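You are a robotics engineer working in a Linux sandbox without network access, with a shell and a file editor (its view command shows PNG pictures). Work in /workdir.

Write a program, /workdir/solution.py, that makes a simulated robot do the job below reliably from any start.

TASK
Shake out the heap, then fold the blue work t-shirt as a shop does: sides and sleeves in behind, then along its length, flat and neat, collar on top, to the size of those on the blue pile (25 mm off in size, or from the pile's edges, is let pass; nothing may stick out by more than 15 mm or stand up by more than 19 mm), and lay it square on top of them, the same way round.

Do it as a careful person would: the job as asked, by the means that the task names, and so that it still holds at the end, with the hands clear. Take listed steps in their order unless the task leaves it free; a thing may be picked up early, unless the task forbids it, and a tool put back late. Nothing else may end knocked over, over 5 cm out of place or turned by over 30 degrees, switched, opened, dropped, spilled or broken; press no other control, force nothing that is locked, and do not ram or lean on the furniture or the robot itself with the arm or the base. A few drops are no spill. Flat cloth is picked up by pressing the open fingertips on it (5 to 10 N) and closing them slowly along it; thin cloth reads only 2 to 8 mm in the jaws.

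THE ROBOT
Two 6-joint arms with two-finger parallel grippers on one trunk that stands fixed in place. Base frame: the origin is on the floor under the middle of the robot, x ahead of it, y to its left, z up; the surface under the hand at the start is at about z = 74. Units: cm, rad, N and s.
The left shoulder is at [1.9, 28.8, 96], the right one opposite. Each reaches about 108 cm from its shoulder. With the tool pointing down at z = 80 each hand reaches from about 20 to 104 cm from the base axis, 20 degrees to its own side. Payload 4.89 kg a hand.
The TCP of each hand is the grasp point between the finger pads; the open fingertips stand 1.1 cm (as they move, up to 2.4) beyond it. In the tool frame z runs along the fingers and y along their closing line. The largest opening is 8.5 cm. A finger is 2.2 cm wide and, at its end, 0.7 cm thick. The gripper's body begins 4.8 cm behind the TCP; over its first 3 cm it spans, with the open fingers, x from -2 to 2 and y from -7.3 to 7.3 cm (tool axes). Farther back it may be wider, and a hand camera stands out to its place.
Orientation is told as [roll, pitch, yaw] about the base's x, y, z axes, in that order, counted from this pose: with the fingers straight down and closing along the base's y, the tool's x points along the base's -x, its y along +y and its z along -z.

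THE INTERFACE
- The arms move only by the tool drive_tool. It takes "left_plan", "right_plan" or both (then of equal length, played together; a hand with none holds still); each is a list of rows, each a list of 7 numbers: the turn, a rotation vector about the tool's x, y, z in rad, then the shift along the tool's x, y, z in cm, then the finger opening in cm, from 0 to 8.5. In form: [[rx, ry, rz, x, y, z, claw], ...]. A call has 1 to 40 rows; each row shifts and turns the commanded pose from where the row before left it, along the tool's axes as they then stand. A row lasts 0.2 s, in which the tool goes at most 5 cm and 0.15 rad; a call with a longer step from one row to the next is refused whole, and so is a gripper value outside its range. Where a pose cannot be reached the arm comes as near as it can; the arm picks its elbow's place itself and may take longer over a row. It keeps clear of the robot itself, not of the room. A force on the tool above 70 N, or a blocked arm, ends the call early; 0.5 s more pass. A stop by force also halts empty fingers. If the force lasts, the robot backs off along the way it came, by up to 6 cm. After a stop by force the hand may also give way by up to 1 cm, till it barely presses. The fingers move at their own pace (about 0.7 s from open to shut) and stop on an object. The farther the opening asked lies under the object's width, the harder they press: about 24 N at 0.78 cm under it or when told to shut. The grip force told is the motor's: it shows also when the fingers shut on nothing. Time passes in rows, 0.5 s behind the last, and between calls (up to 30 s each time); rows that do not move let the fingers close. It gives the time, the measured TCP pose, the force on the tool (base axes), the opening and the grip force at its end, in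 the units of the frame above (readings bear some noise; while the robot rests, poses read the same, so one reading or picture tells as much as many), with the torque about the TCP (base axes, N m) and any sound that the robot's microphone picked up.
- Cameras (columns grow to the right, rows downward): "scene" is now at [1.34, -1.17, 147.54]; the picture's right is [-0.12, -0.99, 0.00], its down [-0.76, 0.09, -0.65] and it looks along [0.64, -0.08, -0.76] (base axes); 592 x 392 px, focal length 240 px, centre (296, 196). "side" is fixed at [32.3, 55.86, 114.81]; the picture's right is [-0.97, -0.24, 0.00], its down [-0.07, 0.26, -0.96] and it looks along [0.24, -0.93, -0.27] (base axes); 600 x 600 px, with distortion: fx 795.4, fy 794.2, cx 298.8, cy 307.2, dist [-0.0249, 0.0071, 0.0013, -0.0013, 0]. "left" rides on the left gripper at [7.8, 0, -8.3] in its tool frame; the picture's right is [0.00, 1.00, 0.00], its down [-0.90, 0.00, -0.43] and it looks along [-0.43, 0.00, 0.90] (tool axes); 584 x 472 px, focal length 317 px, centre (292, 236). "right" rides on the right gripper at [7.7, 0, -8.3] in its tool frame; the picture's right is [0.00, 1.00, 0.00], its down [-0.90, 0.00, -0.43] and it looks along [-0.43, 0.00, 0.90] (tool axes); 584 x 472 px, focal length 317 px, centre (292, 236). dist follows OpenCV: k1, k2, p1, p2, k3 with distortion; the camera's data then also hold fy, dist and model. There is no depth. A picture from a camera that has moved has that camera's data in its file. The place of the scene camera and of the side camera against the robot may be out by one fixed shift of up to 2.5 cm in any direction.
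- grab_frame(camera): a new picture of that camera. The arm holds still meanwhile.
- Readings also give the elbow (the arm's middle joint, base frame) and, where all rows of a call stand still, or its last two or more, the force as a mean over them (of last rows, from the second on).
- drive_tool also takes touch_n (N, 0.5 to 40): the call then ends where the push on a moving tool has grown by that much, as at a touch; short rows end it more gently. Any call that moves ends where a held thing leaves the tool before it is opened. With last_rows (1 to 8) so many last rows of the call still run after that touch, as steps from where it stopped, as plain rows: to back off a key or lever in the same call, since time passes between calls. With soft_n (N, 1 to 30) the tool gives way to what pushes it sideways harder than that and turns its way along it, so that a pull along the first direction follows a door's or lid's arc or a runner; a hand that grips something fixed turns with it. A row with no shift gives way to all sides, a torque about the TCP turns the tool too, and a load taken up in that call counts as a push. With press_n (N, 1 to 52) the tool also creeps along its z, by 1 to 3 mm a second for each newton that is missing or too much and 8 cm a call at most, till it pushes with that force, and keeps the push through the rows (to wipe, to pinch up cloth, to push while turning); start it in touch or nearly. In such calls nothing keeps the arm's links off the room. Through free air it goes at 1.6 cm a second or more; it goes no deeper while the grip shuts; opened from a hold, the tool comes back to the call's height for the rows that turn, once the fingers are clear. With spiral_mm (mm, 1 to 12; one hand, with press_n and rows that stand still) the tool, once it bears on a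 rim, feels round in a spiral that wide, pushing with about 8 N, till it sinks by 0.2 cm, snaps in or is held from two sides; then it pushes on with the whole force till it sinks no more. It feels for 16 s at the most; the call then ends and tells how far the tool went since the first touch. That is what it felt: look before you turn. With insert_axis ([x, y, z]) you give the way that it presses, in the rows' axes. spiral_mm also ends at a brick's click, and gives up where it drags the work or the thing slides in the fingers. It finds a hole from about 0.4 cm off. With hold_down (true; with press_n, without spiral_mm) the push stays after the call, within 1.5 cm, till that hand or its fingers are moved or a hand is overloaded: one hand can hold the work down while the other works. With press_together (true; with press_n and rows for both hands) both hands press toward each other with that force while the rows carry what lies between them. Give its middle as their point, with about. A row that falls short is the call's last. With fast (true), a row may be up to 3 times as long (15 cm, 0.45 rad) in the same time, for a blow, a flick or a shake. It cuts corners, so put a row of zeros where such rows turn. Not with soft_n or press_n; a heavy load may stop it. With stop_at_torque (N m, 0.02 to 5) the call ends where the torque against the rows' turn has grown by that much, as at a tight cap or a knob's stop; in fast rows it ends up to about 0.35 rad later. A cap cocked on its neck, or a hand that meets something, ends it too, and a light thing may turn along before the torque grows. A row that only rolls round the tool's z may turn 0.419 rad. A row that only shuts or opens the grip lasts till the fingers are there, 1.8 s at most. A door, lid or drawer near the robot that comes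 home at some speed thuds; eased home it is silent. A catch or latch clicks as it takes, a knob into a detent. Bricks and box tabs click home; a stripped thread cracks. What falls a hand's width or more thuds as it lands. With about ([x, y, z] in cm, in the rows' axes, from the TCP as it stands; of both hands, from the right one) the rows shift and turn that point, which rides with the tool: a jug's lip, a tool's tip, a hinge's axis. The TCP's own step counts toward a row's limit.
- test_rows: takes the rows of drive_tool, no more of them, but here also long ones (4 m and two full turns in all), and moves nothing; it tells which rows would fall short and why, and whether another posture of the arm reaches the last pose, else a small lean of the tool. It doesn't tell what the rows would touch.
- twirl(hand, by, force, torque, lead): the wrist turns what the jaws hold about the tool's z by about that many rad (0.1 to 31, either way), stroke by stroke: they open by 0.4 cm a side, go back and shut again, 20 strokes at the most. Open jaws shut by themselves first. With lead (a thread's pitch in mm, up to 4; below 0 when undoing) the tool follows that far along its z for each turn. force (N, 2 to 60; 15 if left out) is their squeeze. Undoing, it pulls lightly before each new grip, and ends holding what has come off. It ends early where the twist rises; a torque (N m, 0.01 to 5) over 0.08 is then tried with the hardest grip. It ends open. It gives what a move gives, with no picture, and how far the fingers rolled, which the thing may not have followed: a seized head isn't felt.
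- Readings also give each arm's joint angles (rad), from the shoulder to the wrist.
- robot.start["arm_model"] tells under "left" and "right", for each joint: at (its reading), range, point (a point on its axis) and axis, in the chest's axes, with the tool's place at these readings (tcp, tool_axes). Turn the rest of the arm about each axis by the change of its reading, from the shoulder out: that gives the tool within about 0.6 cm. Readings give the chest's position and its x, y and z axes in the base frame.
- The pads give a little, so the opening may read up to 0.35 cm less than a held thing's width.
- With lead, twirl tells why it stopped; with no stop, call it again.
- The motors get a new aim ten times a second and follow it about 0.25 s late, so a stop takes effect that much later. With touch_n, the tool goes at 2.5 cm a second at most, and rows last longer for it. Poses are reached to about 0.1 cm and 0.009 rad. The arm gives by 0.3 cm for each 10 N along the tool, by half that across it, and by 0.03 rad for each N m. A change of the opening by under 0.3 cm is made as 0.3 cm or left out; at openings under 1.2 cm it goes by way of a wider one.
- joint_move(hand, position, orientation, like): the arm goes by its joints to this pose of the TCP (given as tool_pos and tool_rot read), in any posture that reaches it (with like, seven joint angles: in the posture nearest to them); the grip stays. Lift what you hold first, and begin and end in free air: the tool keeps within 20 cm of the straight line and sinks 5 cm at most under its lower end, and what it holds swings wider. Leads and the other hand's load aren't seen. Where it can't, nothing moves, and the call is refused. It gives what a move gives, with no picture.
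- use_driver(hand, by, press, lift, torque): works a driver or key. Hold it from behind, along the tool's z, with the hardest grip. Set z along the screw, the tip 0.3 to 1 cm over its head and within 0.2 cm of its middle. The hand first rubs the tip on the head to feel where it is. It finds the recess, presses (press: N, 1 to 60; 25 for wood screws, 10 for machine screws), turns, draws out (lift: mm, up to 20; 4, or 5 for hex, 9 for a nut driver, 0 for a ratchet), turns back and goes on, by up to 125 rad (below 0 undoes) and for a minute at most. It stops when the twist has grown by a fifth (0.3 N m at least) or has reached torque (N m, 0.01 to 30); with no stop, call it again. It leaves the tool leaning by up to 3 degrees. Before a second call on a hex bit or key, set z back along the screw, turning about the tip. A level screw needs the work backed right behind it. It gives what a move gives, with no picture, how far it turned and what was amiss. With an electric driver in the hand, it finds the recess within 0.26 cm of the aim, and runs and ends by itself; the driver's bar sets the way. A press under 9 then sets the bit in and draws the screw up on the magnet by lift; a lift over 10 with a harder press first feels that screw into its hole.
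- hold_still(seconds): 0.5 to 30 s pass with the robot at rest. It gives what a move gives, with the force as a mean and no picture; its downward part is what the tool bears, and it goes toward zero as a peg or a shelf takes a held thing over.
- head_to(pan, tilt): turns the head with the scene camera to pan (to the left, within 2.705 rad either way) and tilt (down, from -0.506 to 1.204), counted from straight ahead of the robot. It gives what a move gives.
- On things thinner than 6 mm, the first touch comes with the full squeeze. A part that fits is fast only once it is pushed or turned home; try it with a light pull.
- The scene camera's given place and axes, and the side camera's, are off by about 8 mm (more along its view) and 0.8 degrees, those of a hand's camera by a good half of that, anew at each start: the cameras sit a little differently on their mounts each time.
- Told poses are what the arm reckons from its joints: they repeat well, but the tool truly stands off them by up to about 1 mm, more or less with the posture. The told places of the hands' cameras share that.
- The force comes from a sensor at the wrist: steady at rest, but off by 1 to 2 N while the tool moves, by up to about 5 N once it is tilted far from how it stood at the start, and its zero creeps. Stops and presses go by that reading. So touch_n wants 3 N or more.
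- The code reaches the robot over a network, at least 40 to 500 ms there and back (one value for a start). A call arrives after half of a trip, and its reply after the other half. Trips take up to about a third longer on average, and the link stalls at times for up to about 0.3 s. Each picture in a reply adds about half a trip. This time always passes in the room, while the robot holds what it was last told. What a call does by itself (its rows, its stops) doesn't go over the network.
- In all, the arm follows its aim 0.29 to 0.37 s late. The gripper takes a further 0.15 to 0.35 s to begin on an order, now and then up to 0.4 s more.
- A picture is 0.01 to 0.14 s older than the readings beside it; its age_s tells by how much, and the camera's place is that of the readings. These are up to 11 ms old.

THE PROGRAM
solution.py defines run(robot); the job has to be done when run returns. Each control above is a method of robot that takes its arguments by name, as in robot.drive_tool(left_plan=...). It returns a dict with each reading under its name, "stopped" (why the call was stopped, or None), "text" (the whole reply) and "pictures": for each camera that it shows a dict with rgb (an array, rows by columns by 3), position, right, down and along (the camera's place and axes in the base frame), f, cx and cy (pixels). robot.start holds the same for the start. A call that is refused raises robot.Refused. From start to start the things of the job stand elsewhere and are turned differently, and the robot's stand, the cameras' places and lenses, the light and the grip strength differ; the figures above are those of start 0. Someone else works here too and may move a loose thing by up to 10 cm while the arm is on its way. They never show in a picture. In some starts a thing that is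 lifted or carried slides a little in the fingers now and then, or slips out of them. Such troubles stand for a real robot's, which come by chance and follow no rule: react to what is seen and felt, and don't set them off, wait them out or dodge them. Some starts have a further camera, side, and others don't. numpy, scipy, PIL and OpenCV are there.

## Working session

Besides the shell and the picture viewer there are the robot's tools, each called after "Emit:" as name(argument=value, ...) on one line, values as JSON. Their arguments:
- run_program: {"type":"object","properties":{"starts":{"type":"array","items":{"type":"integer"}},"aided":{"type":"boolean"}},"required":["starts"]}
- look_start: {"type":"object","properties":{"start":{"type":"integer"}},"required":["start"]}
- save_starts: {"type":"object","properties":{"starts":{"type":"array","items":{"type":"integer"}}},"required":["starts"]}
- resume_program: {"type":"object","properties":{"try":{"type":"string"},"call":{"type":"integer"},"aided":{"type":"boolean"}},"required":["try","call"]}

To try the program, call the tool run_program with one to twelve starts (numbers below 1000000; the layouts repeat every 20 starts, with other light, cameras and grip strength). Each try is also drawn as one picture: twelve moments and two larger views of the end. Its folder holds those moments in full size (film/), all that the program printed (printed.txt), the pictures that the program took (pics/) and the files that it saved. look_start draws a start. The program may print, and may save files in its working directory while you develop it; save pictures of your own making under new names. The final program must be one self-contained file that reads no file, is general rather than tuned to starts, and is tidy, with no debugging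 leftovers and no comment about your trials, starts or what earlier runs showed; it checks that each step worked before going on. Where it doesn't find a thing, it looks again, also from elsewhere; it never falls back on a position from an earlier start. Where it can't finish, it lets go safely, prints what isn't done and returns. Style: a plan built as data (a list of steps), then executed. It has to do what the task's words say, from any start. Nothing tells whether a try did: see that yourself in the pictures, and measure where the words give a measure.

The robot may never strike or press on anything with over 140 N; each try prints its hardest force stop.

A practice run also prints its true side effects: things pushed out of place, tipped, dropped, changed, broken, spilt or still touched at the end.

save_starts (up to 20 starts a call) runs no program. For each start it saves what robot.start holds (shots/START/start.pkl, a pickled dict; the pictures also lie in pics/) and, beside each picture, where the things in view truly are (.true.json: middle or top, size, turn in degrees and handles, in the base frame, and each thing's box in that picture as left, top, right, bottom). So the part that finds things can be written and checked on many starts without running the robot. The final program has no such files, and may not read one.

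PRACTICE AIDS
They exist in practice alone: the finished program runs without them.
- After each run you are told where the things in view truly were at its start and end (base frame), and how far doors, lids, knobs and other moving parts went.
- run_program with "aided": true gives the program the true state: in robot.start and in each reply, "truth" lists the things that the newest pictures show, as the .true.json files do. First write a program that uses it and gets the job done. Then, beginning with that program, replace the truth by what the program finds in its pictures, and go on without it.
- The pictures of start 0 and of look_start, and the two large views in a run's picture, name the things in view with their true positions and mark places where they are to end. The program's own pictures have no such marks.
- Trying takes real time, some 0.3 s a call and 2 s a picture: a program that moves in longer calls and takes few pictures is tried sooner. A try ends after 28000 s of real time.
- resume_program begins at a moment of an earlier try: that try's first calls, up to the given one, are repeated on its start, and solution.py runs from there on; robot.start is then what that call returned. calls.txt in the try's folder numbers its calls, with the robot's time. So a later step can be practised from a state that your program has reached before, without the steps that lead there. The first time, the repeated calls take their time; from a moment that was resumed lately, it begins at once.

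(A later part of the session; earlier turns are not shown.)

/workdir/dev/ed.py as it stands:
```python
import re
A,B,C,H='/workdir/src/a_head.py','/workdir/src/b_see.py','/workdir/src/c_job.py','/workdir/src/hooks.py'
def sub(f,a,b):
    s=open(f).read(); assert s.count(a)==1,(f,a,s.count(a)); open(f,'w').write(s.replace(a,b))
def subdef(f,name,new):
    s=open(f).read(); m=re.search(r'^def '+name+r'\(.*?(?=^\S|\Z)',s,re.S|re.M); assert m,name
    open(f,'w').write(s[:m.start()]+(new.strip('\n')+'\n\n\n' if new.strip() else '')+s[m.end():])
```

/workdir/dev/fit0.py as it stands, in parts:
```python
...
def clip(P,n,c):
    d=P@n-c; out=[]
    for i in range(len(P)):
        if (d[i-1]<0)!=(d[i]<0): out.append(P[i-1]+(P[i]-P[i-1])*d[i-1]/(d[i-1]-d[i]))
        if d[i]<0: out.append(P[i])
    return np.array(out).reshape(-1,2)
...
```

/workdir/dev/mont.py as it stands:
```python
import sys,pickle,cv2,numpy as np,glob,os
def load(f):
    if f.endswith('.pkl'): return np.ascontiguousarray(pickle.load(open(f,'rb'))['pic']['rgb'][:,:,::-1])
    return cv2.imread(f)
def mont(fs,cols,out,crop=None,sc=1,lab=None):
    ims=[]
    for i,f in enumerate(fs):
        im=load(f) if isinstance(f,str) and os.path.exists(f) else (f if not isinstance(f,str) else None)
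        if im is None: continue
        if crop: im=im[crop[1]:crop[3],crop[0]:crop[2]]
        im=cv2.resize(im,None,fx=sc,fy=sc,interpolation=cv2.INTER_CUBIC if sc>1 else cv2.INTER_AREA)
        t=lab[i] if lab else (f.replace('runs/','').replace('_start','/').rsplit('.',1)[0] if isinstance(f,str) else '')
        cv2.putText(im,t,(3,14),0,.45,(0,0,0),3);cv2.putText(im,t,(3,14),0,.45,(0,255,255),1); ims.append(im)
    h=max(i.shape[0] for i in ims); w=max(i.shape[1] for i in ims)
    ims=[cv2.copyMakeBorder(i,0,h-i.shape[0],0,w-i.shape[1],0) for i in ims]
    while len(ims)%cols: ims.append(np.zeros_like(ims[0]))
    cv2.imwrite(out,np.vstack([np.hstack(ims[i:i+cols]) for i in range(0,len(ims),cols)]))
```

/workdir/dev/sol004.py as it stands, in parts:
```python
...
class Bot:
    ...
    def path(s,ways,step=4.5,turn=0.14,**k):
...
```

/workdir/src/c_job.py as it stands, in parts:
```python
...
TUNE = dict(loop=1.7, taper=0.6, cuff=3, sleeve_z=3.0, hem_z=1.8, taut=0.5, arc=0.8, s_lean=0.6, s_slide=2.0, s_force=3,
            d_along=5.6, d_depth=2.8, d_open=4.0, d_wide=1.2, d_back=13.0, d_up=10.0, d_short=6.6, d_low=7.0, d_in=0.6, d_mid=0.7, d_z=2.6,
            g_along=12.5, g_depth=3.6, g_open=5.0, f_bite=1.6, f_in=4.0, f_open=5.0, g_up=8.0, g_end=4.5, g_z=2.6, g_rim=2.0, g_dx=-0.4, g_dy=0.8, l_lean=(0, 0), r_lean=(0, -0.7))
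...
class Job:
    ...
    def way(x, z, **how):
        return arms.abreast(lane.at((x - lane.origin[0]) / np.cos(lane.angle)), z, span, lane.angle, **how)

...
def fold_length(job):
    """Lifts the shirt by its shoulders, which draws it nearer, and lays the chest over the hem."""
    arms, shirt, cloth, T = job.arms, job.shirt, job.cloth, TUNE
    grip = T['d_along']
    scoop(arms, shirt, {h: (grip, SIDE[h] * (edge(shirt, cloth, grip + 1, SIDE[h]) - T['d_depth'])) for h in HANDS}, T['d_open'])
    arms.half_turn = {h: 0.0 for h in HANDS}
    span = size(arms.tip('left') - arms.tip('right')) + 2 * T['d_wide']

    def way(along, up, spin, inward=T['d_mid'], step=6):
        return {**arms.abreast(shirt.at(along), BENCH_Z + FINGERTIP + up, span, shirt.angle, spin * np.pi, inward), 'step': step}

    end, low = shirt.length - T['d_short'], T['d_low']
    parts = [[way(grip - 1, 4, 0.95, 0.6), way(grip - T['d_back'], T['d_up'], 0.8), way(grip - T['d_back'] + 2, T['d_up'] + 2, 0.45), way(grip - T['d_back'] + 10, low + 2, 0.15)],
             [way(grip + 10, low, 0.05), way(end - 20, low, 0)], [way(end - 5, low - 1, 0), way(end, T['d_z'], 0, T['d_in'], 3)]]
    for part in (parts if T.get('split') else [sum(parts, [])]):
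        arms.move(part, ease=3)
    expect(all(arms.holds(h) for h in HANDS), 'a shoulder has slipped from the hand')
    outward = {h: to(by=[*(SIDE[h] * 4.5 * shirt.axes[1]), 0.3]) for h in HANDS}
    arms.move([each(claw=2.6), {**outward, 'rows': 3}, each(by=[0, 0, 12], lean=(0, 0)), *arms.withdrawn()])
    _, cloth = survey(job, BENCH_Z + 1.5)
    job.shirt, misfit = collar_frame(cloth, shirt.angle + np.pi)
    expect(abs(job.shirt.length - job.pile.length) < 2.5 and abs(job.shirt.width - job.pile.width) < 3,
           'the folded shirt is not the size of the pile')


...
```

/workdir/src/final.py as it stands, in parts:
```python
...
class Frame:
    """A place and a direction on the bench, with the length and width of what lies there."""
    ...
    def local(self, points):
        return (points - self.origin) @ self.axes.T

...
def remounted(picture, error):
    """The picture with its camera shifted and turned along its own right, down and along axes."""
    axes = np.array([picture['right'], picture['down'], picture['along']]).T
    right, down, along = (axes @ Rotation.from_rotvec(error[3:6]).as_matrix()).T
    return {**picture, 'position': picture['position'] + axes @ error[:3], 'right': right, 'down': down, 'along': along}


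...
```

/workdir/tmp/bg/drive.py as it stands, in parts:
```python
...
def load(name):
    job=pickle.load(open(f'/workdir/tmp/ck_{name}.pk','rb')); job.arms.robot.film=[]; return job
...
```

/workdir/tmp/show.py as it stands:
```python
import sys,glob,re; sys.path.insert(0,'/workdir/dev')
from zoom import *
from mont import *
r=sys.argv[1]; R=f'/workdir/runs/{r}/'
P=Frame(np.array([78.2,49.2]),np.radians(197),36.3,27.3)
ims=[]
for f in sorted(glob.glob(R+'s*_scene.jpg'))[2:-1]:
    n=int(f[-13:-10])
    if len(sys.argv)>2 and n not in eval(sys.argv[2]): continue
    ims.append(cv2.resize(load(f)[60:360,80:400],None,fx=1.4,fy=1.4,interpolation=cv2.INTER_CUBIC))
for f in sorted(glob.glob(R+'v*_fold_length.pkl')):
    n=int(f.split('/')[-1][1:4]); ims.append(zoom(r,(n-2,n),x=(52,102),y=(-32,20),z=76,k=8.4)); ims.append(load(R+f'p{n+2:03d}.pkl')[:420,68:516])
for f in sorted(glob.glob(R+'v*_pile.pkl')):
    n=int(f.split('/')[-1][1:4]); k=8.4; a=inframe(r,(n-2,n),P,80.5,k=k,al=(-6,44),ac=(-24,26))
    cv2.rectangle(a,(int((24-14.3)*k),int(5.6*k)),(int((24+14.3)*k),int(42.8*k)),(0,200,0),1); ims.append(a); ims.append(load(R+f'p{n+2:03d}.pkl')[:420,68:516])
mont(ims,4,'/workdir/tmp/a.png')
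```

```bash
cd /workdir; cut -c1-190 runs/019_start4/log.txt | tail -48; python tmp/show.py 019_start4 "(9,23,24,25)"
```

```text
#1 t=294.6 dt=2.1 n=6 r=2 |[57.8,-8.9,115.8] w=8.53 F=[0,0,0] |[38.1,-38.0,132.1] w=4.05 F=[0,0,0] 
#2 pic left [78.4,[[101.2,-0.1,75.6],[102.5,-10.1,76.4],[46.8,-14.4,76.1],[44.8,-4.4,75.7]],[35.8,-9.4,74.2],0.55]
#3 t=297.2 dt=2.6 n=2 r=2 |[63.0,-9.0,120.1] w=8.53 F=[1,0,0] |[38.0,-38.0,131.9] w=4.05 F=[0,0,0] 
  neck (F(33.9,-9.5,3.4deg,0.0x0.0),0.19)
  collar (F(33.9,-8.8,3.4deg,68.7x28.4),0.19) ((14.2,14.3),(14.4,14.4),(14.3,14.3),(14.2,14.1),(14.1,14.2),(14.0,14.1),(13.9,14.2),(13.8,14.0),(13.9,13.9),(13.5,14.0),(12.7,13.6))
STEP fold_length F(33.9,-8.8,3.4deg,68.7x28.4)
#5 t=302.0 dt=4.8 n=17 r=7 |[38.6,6.3,77.4] w=4.05 F=[0,0,0] |[40.6,-23.5,77.6] w=4.05 F=[2,2,0] 
  true pile [([60.7,43.9,74.9],-77.0),([60.8,44.2,76.9],-73.0)]
#6 t=309.7 dt=7.7 n=9 r=74 |[38.8,3.3,76.5] w=0.4 F=[0,0,3] |[40.4,-20.5,76.7] w=0.47 F=[3,2,4] 
#7 t=313.4 dt=3.7 n=13 r=43 |[35.7,4.6,84.7] w=0.35 F=[-1,0,0] |[37.7,-21.7,84.8] w=0.47 F=[1,2,0] 
#8 t=317.5 dt=4.1 n=10 r=52 |[75.1,7.1,82.7] w=0.35 F=[-1,0,-1] |[76.7,-19.8,82.9] w=0.47 F=[2,3,0] 
  true pile [([60.8,44.2,76.9],-73.0),([60.7,43.9,74.9],-77.0)]
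#9 t=320.1 dt=2.6 n=7 r=30 |[94.9,7.9,78.7] w=0.35 F=[-1,0,0] |[96.4,-18.2,78.7] w=0.47 F=[1,3,0] 
#10 t=325.9 dt=5.8 n=15 r=26 |[38.0,45.7,132.2] w=4.08 F=[0,-1,-1] |[38.1,-37.9,132.0] w=3.95 F=[0,0,0] 
#11 t=329.0 dt=3.1 n=6 r=3 |[58.3,-8.8,116.0] w=8.47 F=[-1,0,0] |[38.0,-37.9,132.0] w=3.95 F=[0,0,0] 
#12 pic left [78.1,[[92.7,0.3,75.0],[94.5,-9.6,75.4],[80.8,-13.5,75.5],[80.5,-1.8,74.7]],[98.4,-6.3,74.2],0.29]
#13 t=331.4 dt=2.4 n=2 r=2 |[62.8,-9.0,120.0] w=8.47 F=[0,0,0] |[37.9,-38.0,132.0] w=3.95 F=[0,0,0] 
  neck (F(99.5,-6.7,186.4deg,0.0x0.0),0.41)
  collar (F(99.2,-3.8,186.4deg,35.6x29.0),0.41) ((14.8,14.1),(14.7,14.3),(14.5,14.3),(14.3,14.4),(14.2,14.8))
#15 t=334.0 dt=2.6 n=6 r=2 |[81.5,22.7,86.5] w=8.47 F=[0,0,0] |[38.0,-38.0,132.0] w=3.95 F=[0,0,0] 
#17 t=336.0 dt=2.0 n=3 r=1 |[81.5,22.4,111.4] w=8.47 F=[-1,0,0] |[38.0,-38.0,132.0] w=3.95 F=[0,0,0] 
STEP lay_on_pile F(99.2,-3.8,186.4deg,35.6x29.0)
#18 t=338.2 dt=2.2 n=6 r=2 |[38.0,46.1,131.9] w=3.95 F=[0,0,0] |[38.0,-38.0,131.9] w=3.95 F=[0,0,0] 
  pinch (right) (([65.4,2.7],-1.46))
#19 t=340.9 dt=2.7 n=9 r=6 |[38.0,46.1,131.9] w=3.95 F=[0,0,0] |[65.6,2.8,77.6] w=4.95 F=[0,0,0] 
#20 t=345.0 dt=4.1 n=8 r=42 |[38.0,46.1,131.9] w=3.95 F=[0,0,0] |[65.7,2.8,77.2] w=0.8 F=[0,-1,9] 
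#21 t=348.8 dt=3.8 n=13 r=56 |[85.4,9.1,77.5] w=4.95 F=[0,0,0] |[65.7,2.8,77.2] w=0.8 F=[0,-1,8] 
#22 t=352.9 dt=4.1 n=9 r=61 |[85.7,6.4,77.2] w=0.68 F=[-1,0,3] |[65.7,2.8,77.2] w=0.8 F=[0,-1,8] 
#23 t=357.1 dt=4.2 n=14 r=49 |[71.8,36.7,87.8] w=0.68 F=[0,-1,-1] |[52.8,28.9,87.1] w=0.72 F=[3,2,0] 
#24 t=359.2 dt=2.1 n=5 r=18 |[68.4,44.2,88.1] w=0.68 F=[0,-1,0] |[49.6,35.7,87.5] w=0.72 F=[3,2,0] 
#25 t=361.2 dt=2.0 n=4 r=21 |[65.6,50.4,86.3] w=0.68 F=[0,-1,-1] |[46.9,41.7,85.8] w=0.72 F=[3,2,0] 
#26 t=363.4 dt=2.2 n=5 r=24 |[63.1,55.4,84.5] w=0.65 F=[0,-1,-1] |[44.6,46.7,83.9] w=0.72 F=[2,2,0] 
#27 t=365.5 dt=2.1 n=5 r=22 |[62.9,55.8,82.6] w=0.65 F=[0,-1,1] |[44.5,47.2,82.2] w=0.72 F=[3,2,2] 
#28 t=370.3 dt=4.8 n=10 r=33 |[62.1,58.0,94.9] w=3.55 F=[0,0,0] |[45.0,-0.0,109.8] w=3.52 F=[0,0,0] 
#29 t=372.6 dt=2.3 n=5 r=2 |[64.6,43.9,115.3] w=8.53 F=[-1,0,0] |[38.1,-38.0,132.0] w=4.05 F=[0,1,0] 
#30 pic left [82.3,[[69.9,54.6,78.9],[74.0,44.1,78.8],[61.6,36.8,79.3],[59.0,49.1,78.6]],[76.5,49.5,78.1],0.3]
#31 t=375.1 dt=2.5 n=2 r=2 |[69.2,43.9,118.0] w=8.53 F=[0,-1,0] |[38.0,-38.0,132.0] w=4.05 F=[0,0,0] 
#33 t=377.4 dt=2.3 n=6 r=2 |[61.0,15.2,85.0] w=8.53 F=[0,-1,0] |[38.0,-38.1,132.0] w=4.05 F=[0,0,0] 
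#35 t=380.1 dt=2.7 n=6 r=2 |[37.8,46.2,131.7] w=4.05 F=[0,0,0] |[38.0,-38.0,132.1] w=4.05 F=[0,0,0] 
```

View /workdir/tmp/a.png

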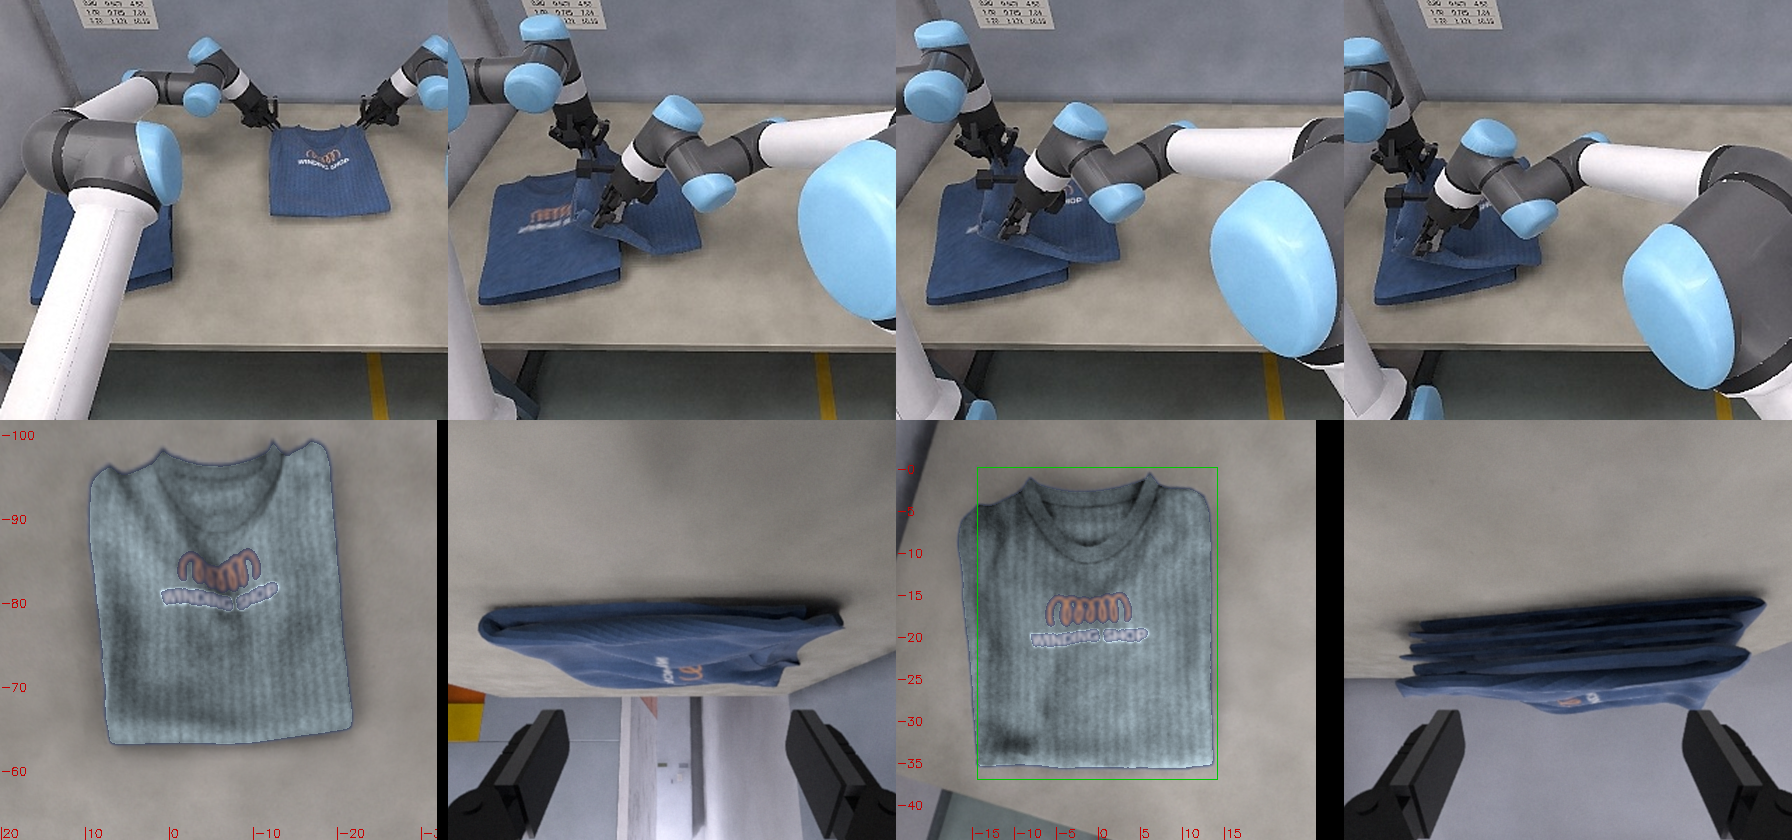

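```bash
cd /workdir; python - <<'E'
import pickle,sys; sys.path.insert(0,'src')
from final import *
t=pickle.load(open('runs/019_start4/p030.pkl','rb'))['truth'][0]; print(t)
P=Frame(np.array([60.8,44.2]),np.radians(197))
print(np.round(P.local(np.array(t['corners'])[:,:2]),1),P.local(np.array(t['neck'][:2])),np.round(P.local(np.array(t['own_corners'])[:,:2]),1))
E
grep -A22 "^def fold_length" tmp/c_job_017.py; grep -A3 "^TUNE" tmp/c_job_017.py; cat tmp/s8.py; sed -n 5,12p runs/017_start4/log.txt | cut -c1-160
```

```text
{'name': 'blue work t-shirt', 'centre': [59.3, 44.3, 79.2], 'corners': [[79.3, 36.5, 79.7], [70.2, 62.3, 79.6], [40.6, 53.0, 80.8], [48.1, 25.7, 79.1]], 'top_z': 82.3, 'own_corners': [[69.9, 54.6, 78.9], [74.0, 44.1, 78.8], [61.6, 36.8, 79.3], [59.0, 49.1, 78.6]], 'lies_open': 0.3, 'neck': [76.5, 49.5, 78.1]}
[[-15.4  12.8]
 [-14.3 -14.6]
 [ 16.7 -14.3]
 [ 17.6  14. ]] [-16.5635547   -0.47817944] [[-11.7  -7.3]
 [-12.6   4. ]
 [  1.4   7.3]
 [  0.3  -5.2]]
def fold_length(job):
    """Lifts the shirt by its shoulders, which draws it nearer, and lays the chest over the hem."""
    arms, shirt, cloth, T = job.arms, job.shirt, job.cloth, TUNE
    grip = T['d_along']
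    scoop(arms, shirt, {h: (grip, SIDE[h] * (edge(shirt, cloth, grip + 1, SIDE[h]) - T['d_depth'])) for h in HANDS}, T['d_open'])
    arms.half_turn = {h: 0.0 for h in HANDS}
    span = size(arms.tip('left') - arms.tip('right')) + 2 * T['d_wide']

    def way(along, up, spin, inward=T['d_mid'], step=6):
        return {**arms.abreast(shirt.at(along), BENCH_Z + FINGERTIP + up, span, shirt.angle, spin * np.pi, inward), 'step': step}

    hem = grip - T['d_back'] + T['d_trail'] + shirt.length - 68.7
    fold, reach = hem - (shirt.length - T['d_len'] - T['d_loop']), T['d_len'] - grip
    parts = [[way(grip, 6, 0.88, 0.6), way(grip - T['d_back'] / 2, 18, 0.7), way(grip - T['d_back'], T['d_up'], 0.58), {'rows': 2}],
             [way(fold + reach * np.sin(turn), T['d_z'] + (T['d_high'] * reach - T['d_z']) * np.cos(turn), 0.35 * np.cos(turn)) for turn in (0, 0.4, 0.8)],
             [way(fold + reach * np.sin(turn), T['d_z'] + (T['d_high'] * reach - T['d_z']) * np.cos(turn), 0.3 * np.cos(turn), T['d_in'], 4) for turn in (1.2, np.pi / 2)]]
    for part in (parts if T.get('split') else [sum(parts, [])]):
        arms.move(part, ease=3)
    expect(all(arms.holds(h) for h in HANDS), 'a shoulder has slipped from the hand')
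    outward = {h: to(by=[*(SIDE[h] * 4.5 * shirt.axes[1]), 0.3]) for h in HANDS}
    arms.move([each(claw=2.6), {**outward, 'rows': 3}, each(by=[0, 0, 12], lean=(0, 0)), *arms.withdrawn()])
    _, cloth = survey(job, BENCH_Z + 1.5)
    job.shirt, misfit = collar_frame(cloth, shirt.angle + np.pi)
TUNE = dict(loop=1.7, taper=0.6, cuff=3, sleeve_z=3.0, hem_z=1.8, taut=0.5, arc=0.8, s_lean=0.6, s_slide=2.0, s_force=3,
            d_along=5.6, d_depth=2.8, d_open=4.0, d_wide=1.2, d_back=5.0, d_up=33.0, d_trail=46.0, d_len=37.2, d_loop=1.5, d_high=0.9, d_in=0.6, d_mid=0.7, d_z=2.6,
            g_along=11.0, g_depth=3.6, g_open=5.0, f_bite=1.6, f_in=4.0, f_open=5.0, g_up=8.0, g_z=1.8, g_rim=2.0, g_dx=0.0, l_lean=(0, 0), r_lean=(0, -0.7))
THICK = 0.6                                     # jaws wider than this hold more than one corner
import sys; sys.path.insert(0,'/workdir/dev')
from drive import *
base=dict(S.TUNE,split=1)
def f(a):
    name,kw=a; S.TUNE.clear(); S.TUNE.update(base); S.TUNE.update(kw); job=load('strip_'+name); job.arms.robot.verbose=1; do(job,'fold_length'); m=job.arms.robot
    cs=sorted({fr[0] for fr in m.film}); ims=[]
    for c in cs[2:4]:
        n,x,pose=[fr for fr in m.film if fr[0]==c][-1]; ims.append(marks(sideview(m.cl,x,4,(22,95),(72,122)),pose,lambda p:((p[0]-22)*4,(122-p[2])*4)))
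    ims+=[label(top(job,4,(50,100),(-32,12)),name+str(list(kw.items())).replace("'",'').replace(' ',''))]; L=S._f(job.shirt)
    ims.append(part(job,lambda P:(P[:,0]<36)&(abs(P[:,1])>14),4,(50,100),(-32,12)))
    hem=m.cl.x[m.cl.P[:,0]>68,:2]; print(L,'hem along',job.shirt.local(hem)[:,0].mean().round(1))
    m.film=[]; do(job,'lay_on_pile'); cs=sorted({fr[0] for fr in m.film}); print(cs)
    n,x,pose=[fr for fr in m.film if fr[0]==cs[-3]][-1]
    ims.append(top(job,4,(36,86),(22,66))); ims.append(top(job,4,(36,86),(22,66),under=True))
    loc=job.pile.local(m.cl.x[:,:2]); print(name,kw,'extent',loc.min(0).round(1),loc.max(0).round(1),S._f(job.pile))
    return np.hstack(ims)
V=eval(sys.argv[1]); out(par(f,[(n,v) for n in sys.argv[2] for v in V]),1)
  collar (F(33.9,-8.6,2.9deg,68.7x28.3),0.2) ((14.0,14.5),(14.3,14.5),(14.2,14.3),(14.2,14.1),(14.1,14.2),(14.0,14.1),(14.0,14.0),(13.9,13.9),(14.1,13.7),(13.8,
STEP fold_length F(33.9,-8.6,2.9deg,68.7x28.3)
#5 t=302.1 dt=5.0 n=17 r=11 |[38.7,6.3,77.3] w=4.05 F=[0,0,0] |[40.4,-23.4,77.5] w=4.05 F=[2,2,0] 
#6 t=309.9 dt=7.8 n=9 r=86 |[38.9,3.4,76.6] w=0.4 F=[0,1,2] |[40.3,-20.5,76.8] w=0.47 F=[2,2,4] 
#7 t=314.1 dt=4.2 n=12 r=36 |[33.7,4.8,108.8] w=0.35 F=[0,0,-1] |[35.6,-21.6,108.9] w=0.45 F=[2,2,-1] 
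#8 t=318.2 dt=4.1 n=10 r=38 |[72.4,7.0,96.5] w=0.35 F=[0,0,-1] |[73.8,-20.1,96.3] w=0.45 F=[2,3,0] 
#9 t=320.9 dt=2.7 n=8 r=33 |[81.2,7.0,78.6] w=0.35 F=[0,0,0] |[82.6,-19.4,78.6] w=0.45 F=[2,2,0] 
#10 t=325.6 dt=4.7 n=14 r=43 |[37.8,46.1,131.8] w=3.95 F=[0,0,0] |[38.0,-38.0,132.0] w=4.05 F=[0,0,0] 
```

```bash
cd /workdir; python - <<'E'
import sys; sys.path.insert(0,'dev')
from ed import *
sub(C,"""[way(grip + 10, low, 0.05), way(end - 20, low, 0)], [way(end - 5, low - 1, 0), way(end, T['d_z'], 0, T['d_in'], 3)]]""",
"""[way(grip + 10, low, 0.05), way(end - T['d_rise'], low, 0)],
             [way(end - 8, T['d_high'], 0, step=T['d_step']), way(end - 2.5, (T['d_high'] + T['d_z']) / 2, 0, step=T['d_step']), way(end, T['d_z'], 0, T['d_in'], 3)]]""")
sub(C,"d_short=6.6,","d_short=6.6, d_rise=20, d_high=7, d_step=6,")
E
./mk.sh; cat tmp/s4.py; sed -n 1,60p dev/drive.py; time python tmp/s8.py "[{},dict(d_high=12),dict(d_high=16,d_rise=25),dict(d_step=11)]" b
```

```text
import sys; sys.path.insert(0,'/workdir/dev')
from drive import *
def f(a):
    name,kw=a
    job=fresh(4,**kw); m=job.arms.robot; m.verbose=0; m.cl.place([34.,-12],.12); m.flip=True; m.play({},50); job.shirt=S.Frame(np.array([34.,-12]),.12,68.5); S.survey(job); save(job,'laid_'+name)
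    do(job,'fold_sides'); save(job,'strip_'+name); print(S._f(job.shirt)); return top(job)
out(par(f,[('a',{}),('b',dict(c=1.4,dead=.3)),('c',dict(c=1.2,dead=.4))]),3)
import sys,os,time; sys.path.insert(0,'/workdir/dev'); sys.path.insert(0,'/workdir')
from sim import *
W='/workdir/tmp/m'+os.environ.get('W',''); os.makedirs(W,exist_ok=True); os.chdir(W); os.system('rm -f *.pkl')
import solution as S
def save(job,name): pickle.dump(job,open(f'/workdir/tmp/ck_{name}.pk','wb'))
def load(name):
    job=pickle.load(open(f'/workdir/tmp/ck_{name}.pk','rb')); job.arms.robot.film=[]; return job
def fresh(n,**kw):
    m=Sim(n,**kw); m.cl.place([36,-12],0); m.play({},100); job=S.Job(S.Arms(m)); S.find_pile(job); return job
def do(job,*fs):
    for f in fs:
        S._S['step']=f; S.log('STEP',f)
        try: getattr(S,f)(job)
        except S.Setback as e: print('SETBACK',f,e,flush=True)
def top(job,k=5,x=(30,106),y=(-46,28),under=False):
    m=job.arms.robot
    return shot(m,k,x,y,X=m.cl.x*[1,1,-1]+[0,0,148] if under else None)
def sideview(cl,X,k=5,x=(25,110),z=(72,125)): return render(cl,z,(-x[1],-x[0]),k,X=np.c_[X[:,2],-X[:,0],-X[:,1]])[0]
def endview(cl,X,k=5,y=(-50,35),z=(72,125)): return render(cl,z,y,k,X=np.c_[X[:,2],X[:,1],-X[:,0]])[0]
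def out(ims,cols): mont(ims,cols,'/workdir/tmp/a.png')
def marks(im,pose,f):
    for h,(x,Q) in pose.items():
        a,b,c,d=(tuple(int(v) for v in f(p)) for p in (x+Q[:,2]*2.4,x-Q[:,2]*5,x+Q[:,2]*2.4+Q[:,1],x+Q[:,2]*2.4-Q[:,1])); cv2.line(im,a,b,(0,0,255),1); cv2.line(im,c,d,(0,255,0),2)
    return im
def strip(m,idx,k=3.2,x=(30,106),y=(-36,20),z=(72,115)):
    ims=[]
    for i in idx:
        n,X,pose=m.film[i]; a=marks(render(m.cl,x,y,k,X=X)[0],pose,lambda p:((y[1]-p[1])*k,(x[1]-p[0])*k)); b=marks(endview(m.cl,X,k,y,z),pose,lambda p:((y[1]-p[1])*k,(z[1]-p[2])*k))
        im=np.vstack([a,b]); cv2.putText(im,f'{i} #{n}',(2,12),0,.4,(255,255,255),1); ims.append(im)
    return ims
def part(job,sel,k=5,x=(30,76),y=(-32,12),under=False):
    cl=copy.copy(job.arms.robot.cl); cl.T=cl.T[sel(cl.P[cl.T].mean(1))]
    return render(cl,x,y,k,X=cl.x*[1,1,-1] if under else None)[0]
def par(f,args):
    import multiprocessing as mp
    with mp.Pool(2) as p: return p.map(f,args,1)
def label(im,t):
    for i in range(0,len(t),36): cv2.putText(im,t[i:i+36],(2,11+i//3),0,.36,(255,255,255),1)
    return im
   scoop left layers 2 [[3, 12], [3, 15], [6, 9], [6, 12], [6, 15], [6, 18]]
   scoop right layers 2 [[3, -12], [6, -15], [6, -12], [6, -9]]
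F(99.1,-3.1,186.4deg,38.7x27.2) hem along 11.7
   grip right layers 4 [[36, 9], [36, 12], [36, 18], [36, 21], [39, 9], [39, 12], [39, 21], [42, 9], [42, 12], [42, 18], [42, 21], [45, 9], [45, 12], [45, 18], [45, 21]]
   scoop left layers 4 [[12, 12], [12, 18], [15, 12], [15, 18], [66, 9], [66, 12], [66, 15]]
[72, 73, 74, 75, 76, 77, 78, 79, 80, 81]
b {} extent [ -0.8 -14.6] [37.6 14.2] F(77.9,49.6,196.5deg,36.7x27.5)
   scoop left layers 2 [[3, 12], [3, 15], [6, 9], [6, 12], [6, 15], [6, 18]]
   scoop right layers 2 [[3, -12], [6, -15], [6, -12], [6, -9]]
F(99.1,-3.1,186.4deg,38.7x27.2) hem along 11.7
   grip right layers 4 [[36, 9], [36, 12], [36, 18], [36, 21], [39, 9], [39, 12], [39, 21], [42, 9], [42, 12], [42, 18], [42, 21], [45, 9], [45, 12], [45, 18], [45, 21]]
   scoop left layers 4 [[12, 12], [12, 18], [15, 12], [15, 18], [66, 9], [66, 12], [66, 15]]
[72, 73, 74, 75, 76, 77, 78, 79, 80, 81]
b {'d_step': 11} extent [ -0.8 -14.6] [37.6 14.2] F(77.9,49.6,196.5deg,36.7x27.5)
   scoop left layers 2 [[3, 12], [3, 15], [6, 9], [6, 12], [6, 15], [6, 18]]
   scoop right layers 2 [[3, -12], [6, -15], [6, -12], [6, -9]]
F(98.9,-2.8,186.9deg,38.5x27.4) hem along 11.5
   grip right layers 4 [[36, 9], [36, 12], [36, 18], [36, 21], [39, 9], [39, 12], [39, 18], [39, 21], [42, 9], [42, 12], [42, 18], [42, 21], [45, 9], [45, 12], [45, 18], [45, 21]]
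   scoop left layers 4 [[12, 12], [12, 18], [15, 12], [15, 18], [66, 12], [66, 15]]
[72, 73, 74, 75, 76, 77, 78, 79, 80, 81]
b {'d_high': 12} extent [ -1.3 -14.7] [37.5 14. ] F(77.9,49.6,196.5deg,36.7x27.5)
   scoop left layers 2 [[3, 12], [3, 15], [6, 9], [6, 12], [6, 15], [6, 18]]
   scoop right layers 2 [[3, -12], [6, -15], [6, -12], [6, -9]]
F(98.9,-2.6,186.9deg,38.5x27.8) hem along 11.5
   grip right layers 4 [[36, 9], [36, 12], [36, 18], [36, 21], [39, 9], [39, 12], [39, 18], [39, 21], [42, 9], [42, 12], [42, 18], [42, 21], [45, 9], [45, 12], [45, 18], [45, 21]]
   scoop left layers 4 [[12, 12], [12, 18], [15, 12], [15, 18], [66, 12], [66, 15]]
[72, 73, 74, 75, 76, 77, 78, 79, 80, 81]
b {'d_high': 16, 'd_rise': 25} extent [ -1.6 -14.6] [37.7 14.3] F(78.0,49.2,195.5deg,36.6x27.5)
real	1m51.857s
user	3m36.738s
sys	0m0.444s
```

View /workdir/tmp/a.png

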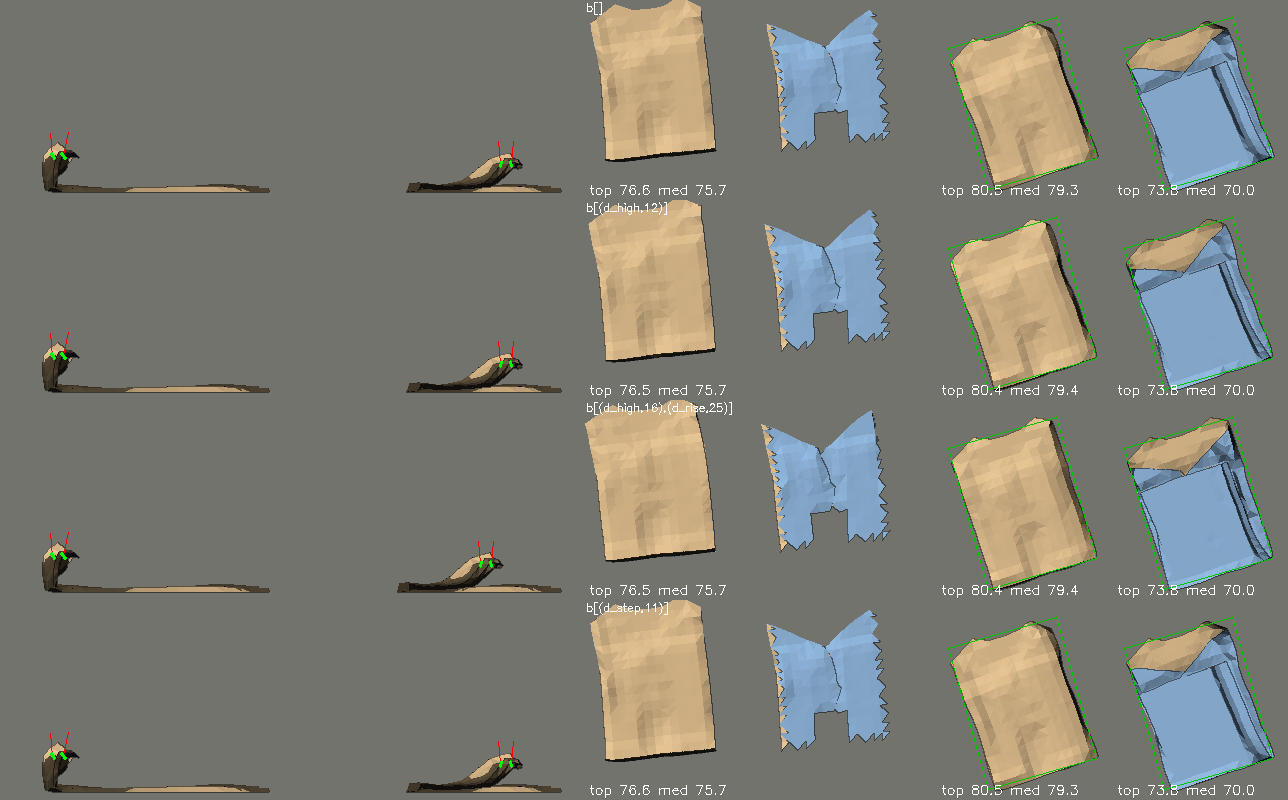

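```bash
cd /workdir; python - <<'E'
import sys,glob,re; sys.path.insert(0,'dev')
from zoom import *; from mont import *
R='runs/019_start4/'
a=load(R+'p034.pkl')[::-1,::-1][170:330,60:560]; b=load(R+'p016.pkl')[::-1,::-1][170:330,60:560]
g=lambda im:cv2.resize(np.clip(im*1.7,0,255).astype('u1'),None,fx=2.4,fy=2.4,interpolation=cv2.INTER_CUBIC)
c=np.hstack([cv2.resize(load(R+f's{n:03d}_scene.jpg')[100:330,200:400],None,fx=2,fy=2,interpolation=cv2.INTER_CUBIC) for n in (7,8,9)])
cv2.imwrite('tmp/a.png',np.vstack([g(a),g(b),c]))
E
```

```text
(no output)
```

View /workdir/tmp/a.png

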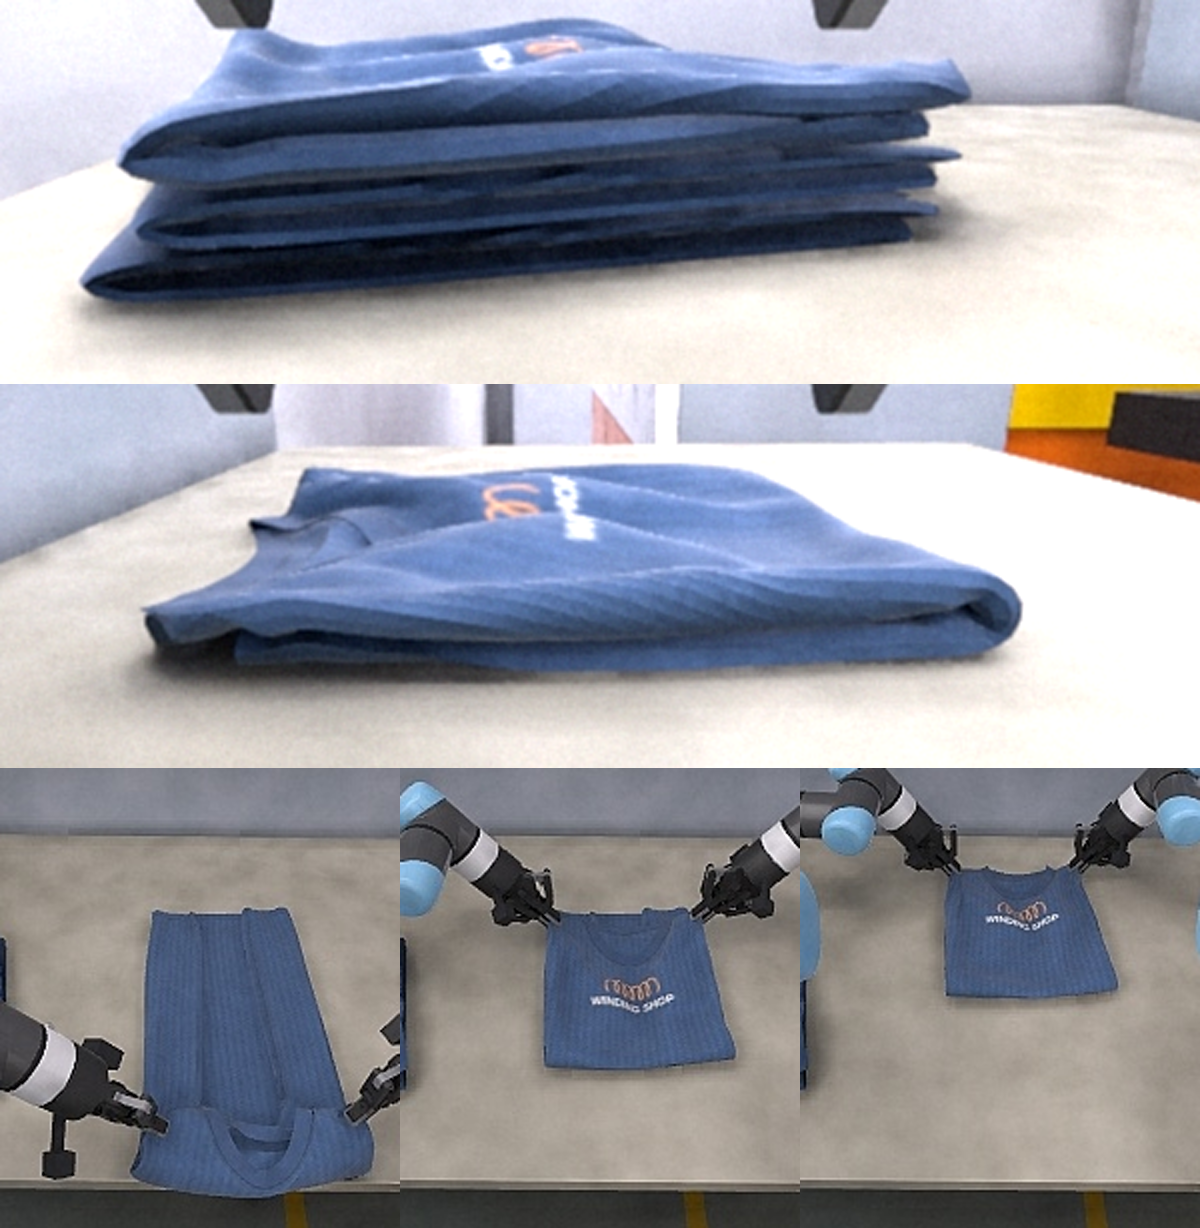

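```bash
cd /workdir; python - <<'E'
import sys,pickle; sys.path.insert(0,'dev')
from zoom import *
def ray(n,u,v,ys):
    d=pickle.load(open(f'runs/019_start4/p{n:03d}.pkl','rb')); p=remounted(d['pic'],d['mount']); H,W=p['rgb'].shape[:2]
    U=W-1-(60+u/2.4); V=H-1-(170+v/2.4); r=p['along']+(U-p['cx'])/p['f']*np.array(p['right'])+(V-p['cy'])/p['f']*np.array(p['down'])
    print(n,(u,v),[np.round(p['position']+r*(y-p['position'][1])/r[1],1).tolist() for y in ys])
ray(34,245,32,(46,49,52)); ray(34,540,17,(44,50,57)); ray(34,120,160,(25.5,)); ray(34,170,110,(26,28)); ray(34,85,287,(25.3,)); ray(34,950,62,(36,)); ray(34,500,58,(33,36,40)); ray(34,500,200,(31,)); ray(34,500,160,(31,))
ray(16,570,516-384,(0,-2)); ray(16,985,568-384,(7,5)); ray(16,985,662-384,(7,)); ray(16,620,466-384,(-10,-13,-18)); ray(16,600,570-384,(8,6)); ray(16,600,670-384,(8,))
E
```

```text
34 (245, 32) [[44.1, 46.0, 82.0], [42.9, 49.0, 81.8], [41.7, 52.0, 81.6]]
34 (540, 17) [[60.5, 44.0, 82.9], [60.4, 50.0, 82.6], [60.2, 57.0, 82.4]]
34 (120, 160) [[48.3, 25.5, 79.4]]
34 (170, 110) [[49.7, 26.0, 80.9], [48.7, 28.0, 80.5]]
34 (85, 287) [[46.8, 25.3, 75.5]]
34 (950, 62) [[78.1, 36.0, 81.3]]
34 (500, 58) [[59.1, 33.0, 81.8], [58.9, 36.0, 81.5], [58.6, 40.0, 81.1]]
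34 (500, 200) [[59.2, 31.0, 76.6]]
34 (500, 160) [[59.2, 31.0, 78.2]]
16 (570, 132) [[80.6, 0.0, 78.3], [80.6, -2.0, 77.9]]
16 (985, 184) [[65.2, 7.0, 77.9], [64.0, 5.0, 77.3]]
16 (985, 278) [[64.7, 7.0, 74.1]]
16 (620, 82) [[77.5, -10.0, 79.0], [77.2, -13.0, 78.5], [76.8, -18.0, 77.6]]
16 (600, 186) [[79.7, 8.0, 78.2], [79.6, 6.0, 77.6]]
16 (600, 286) [[79.6, 8.0, 74.3]]
```

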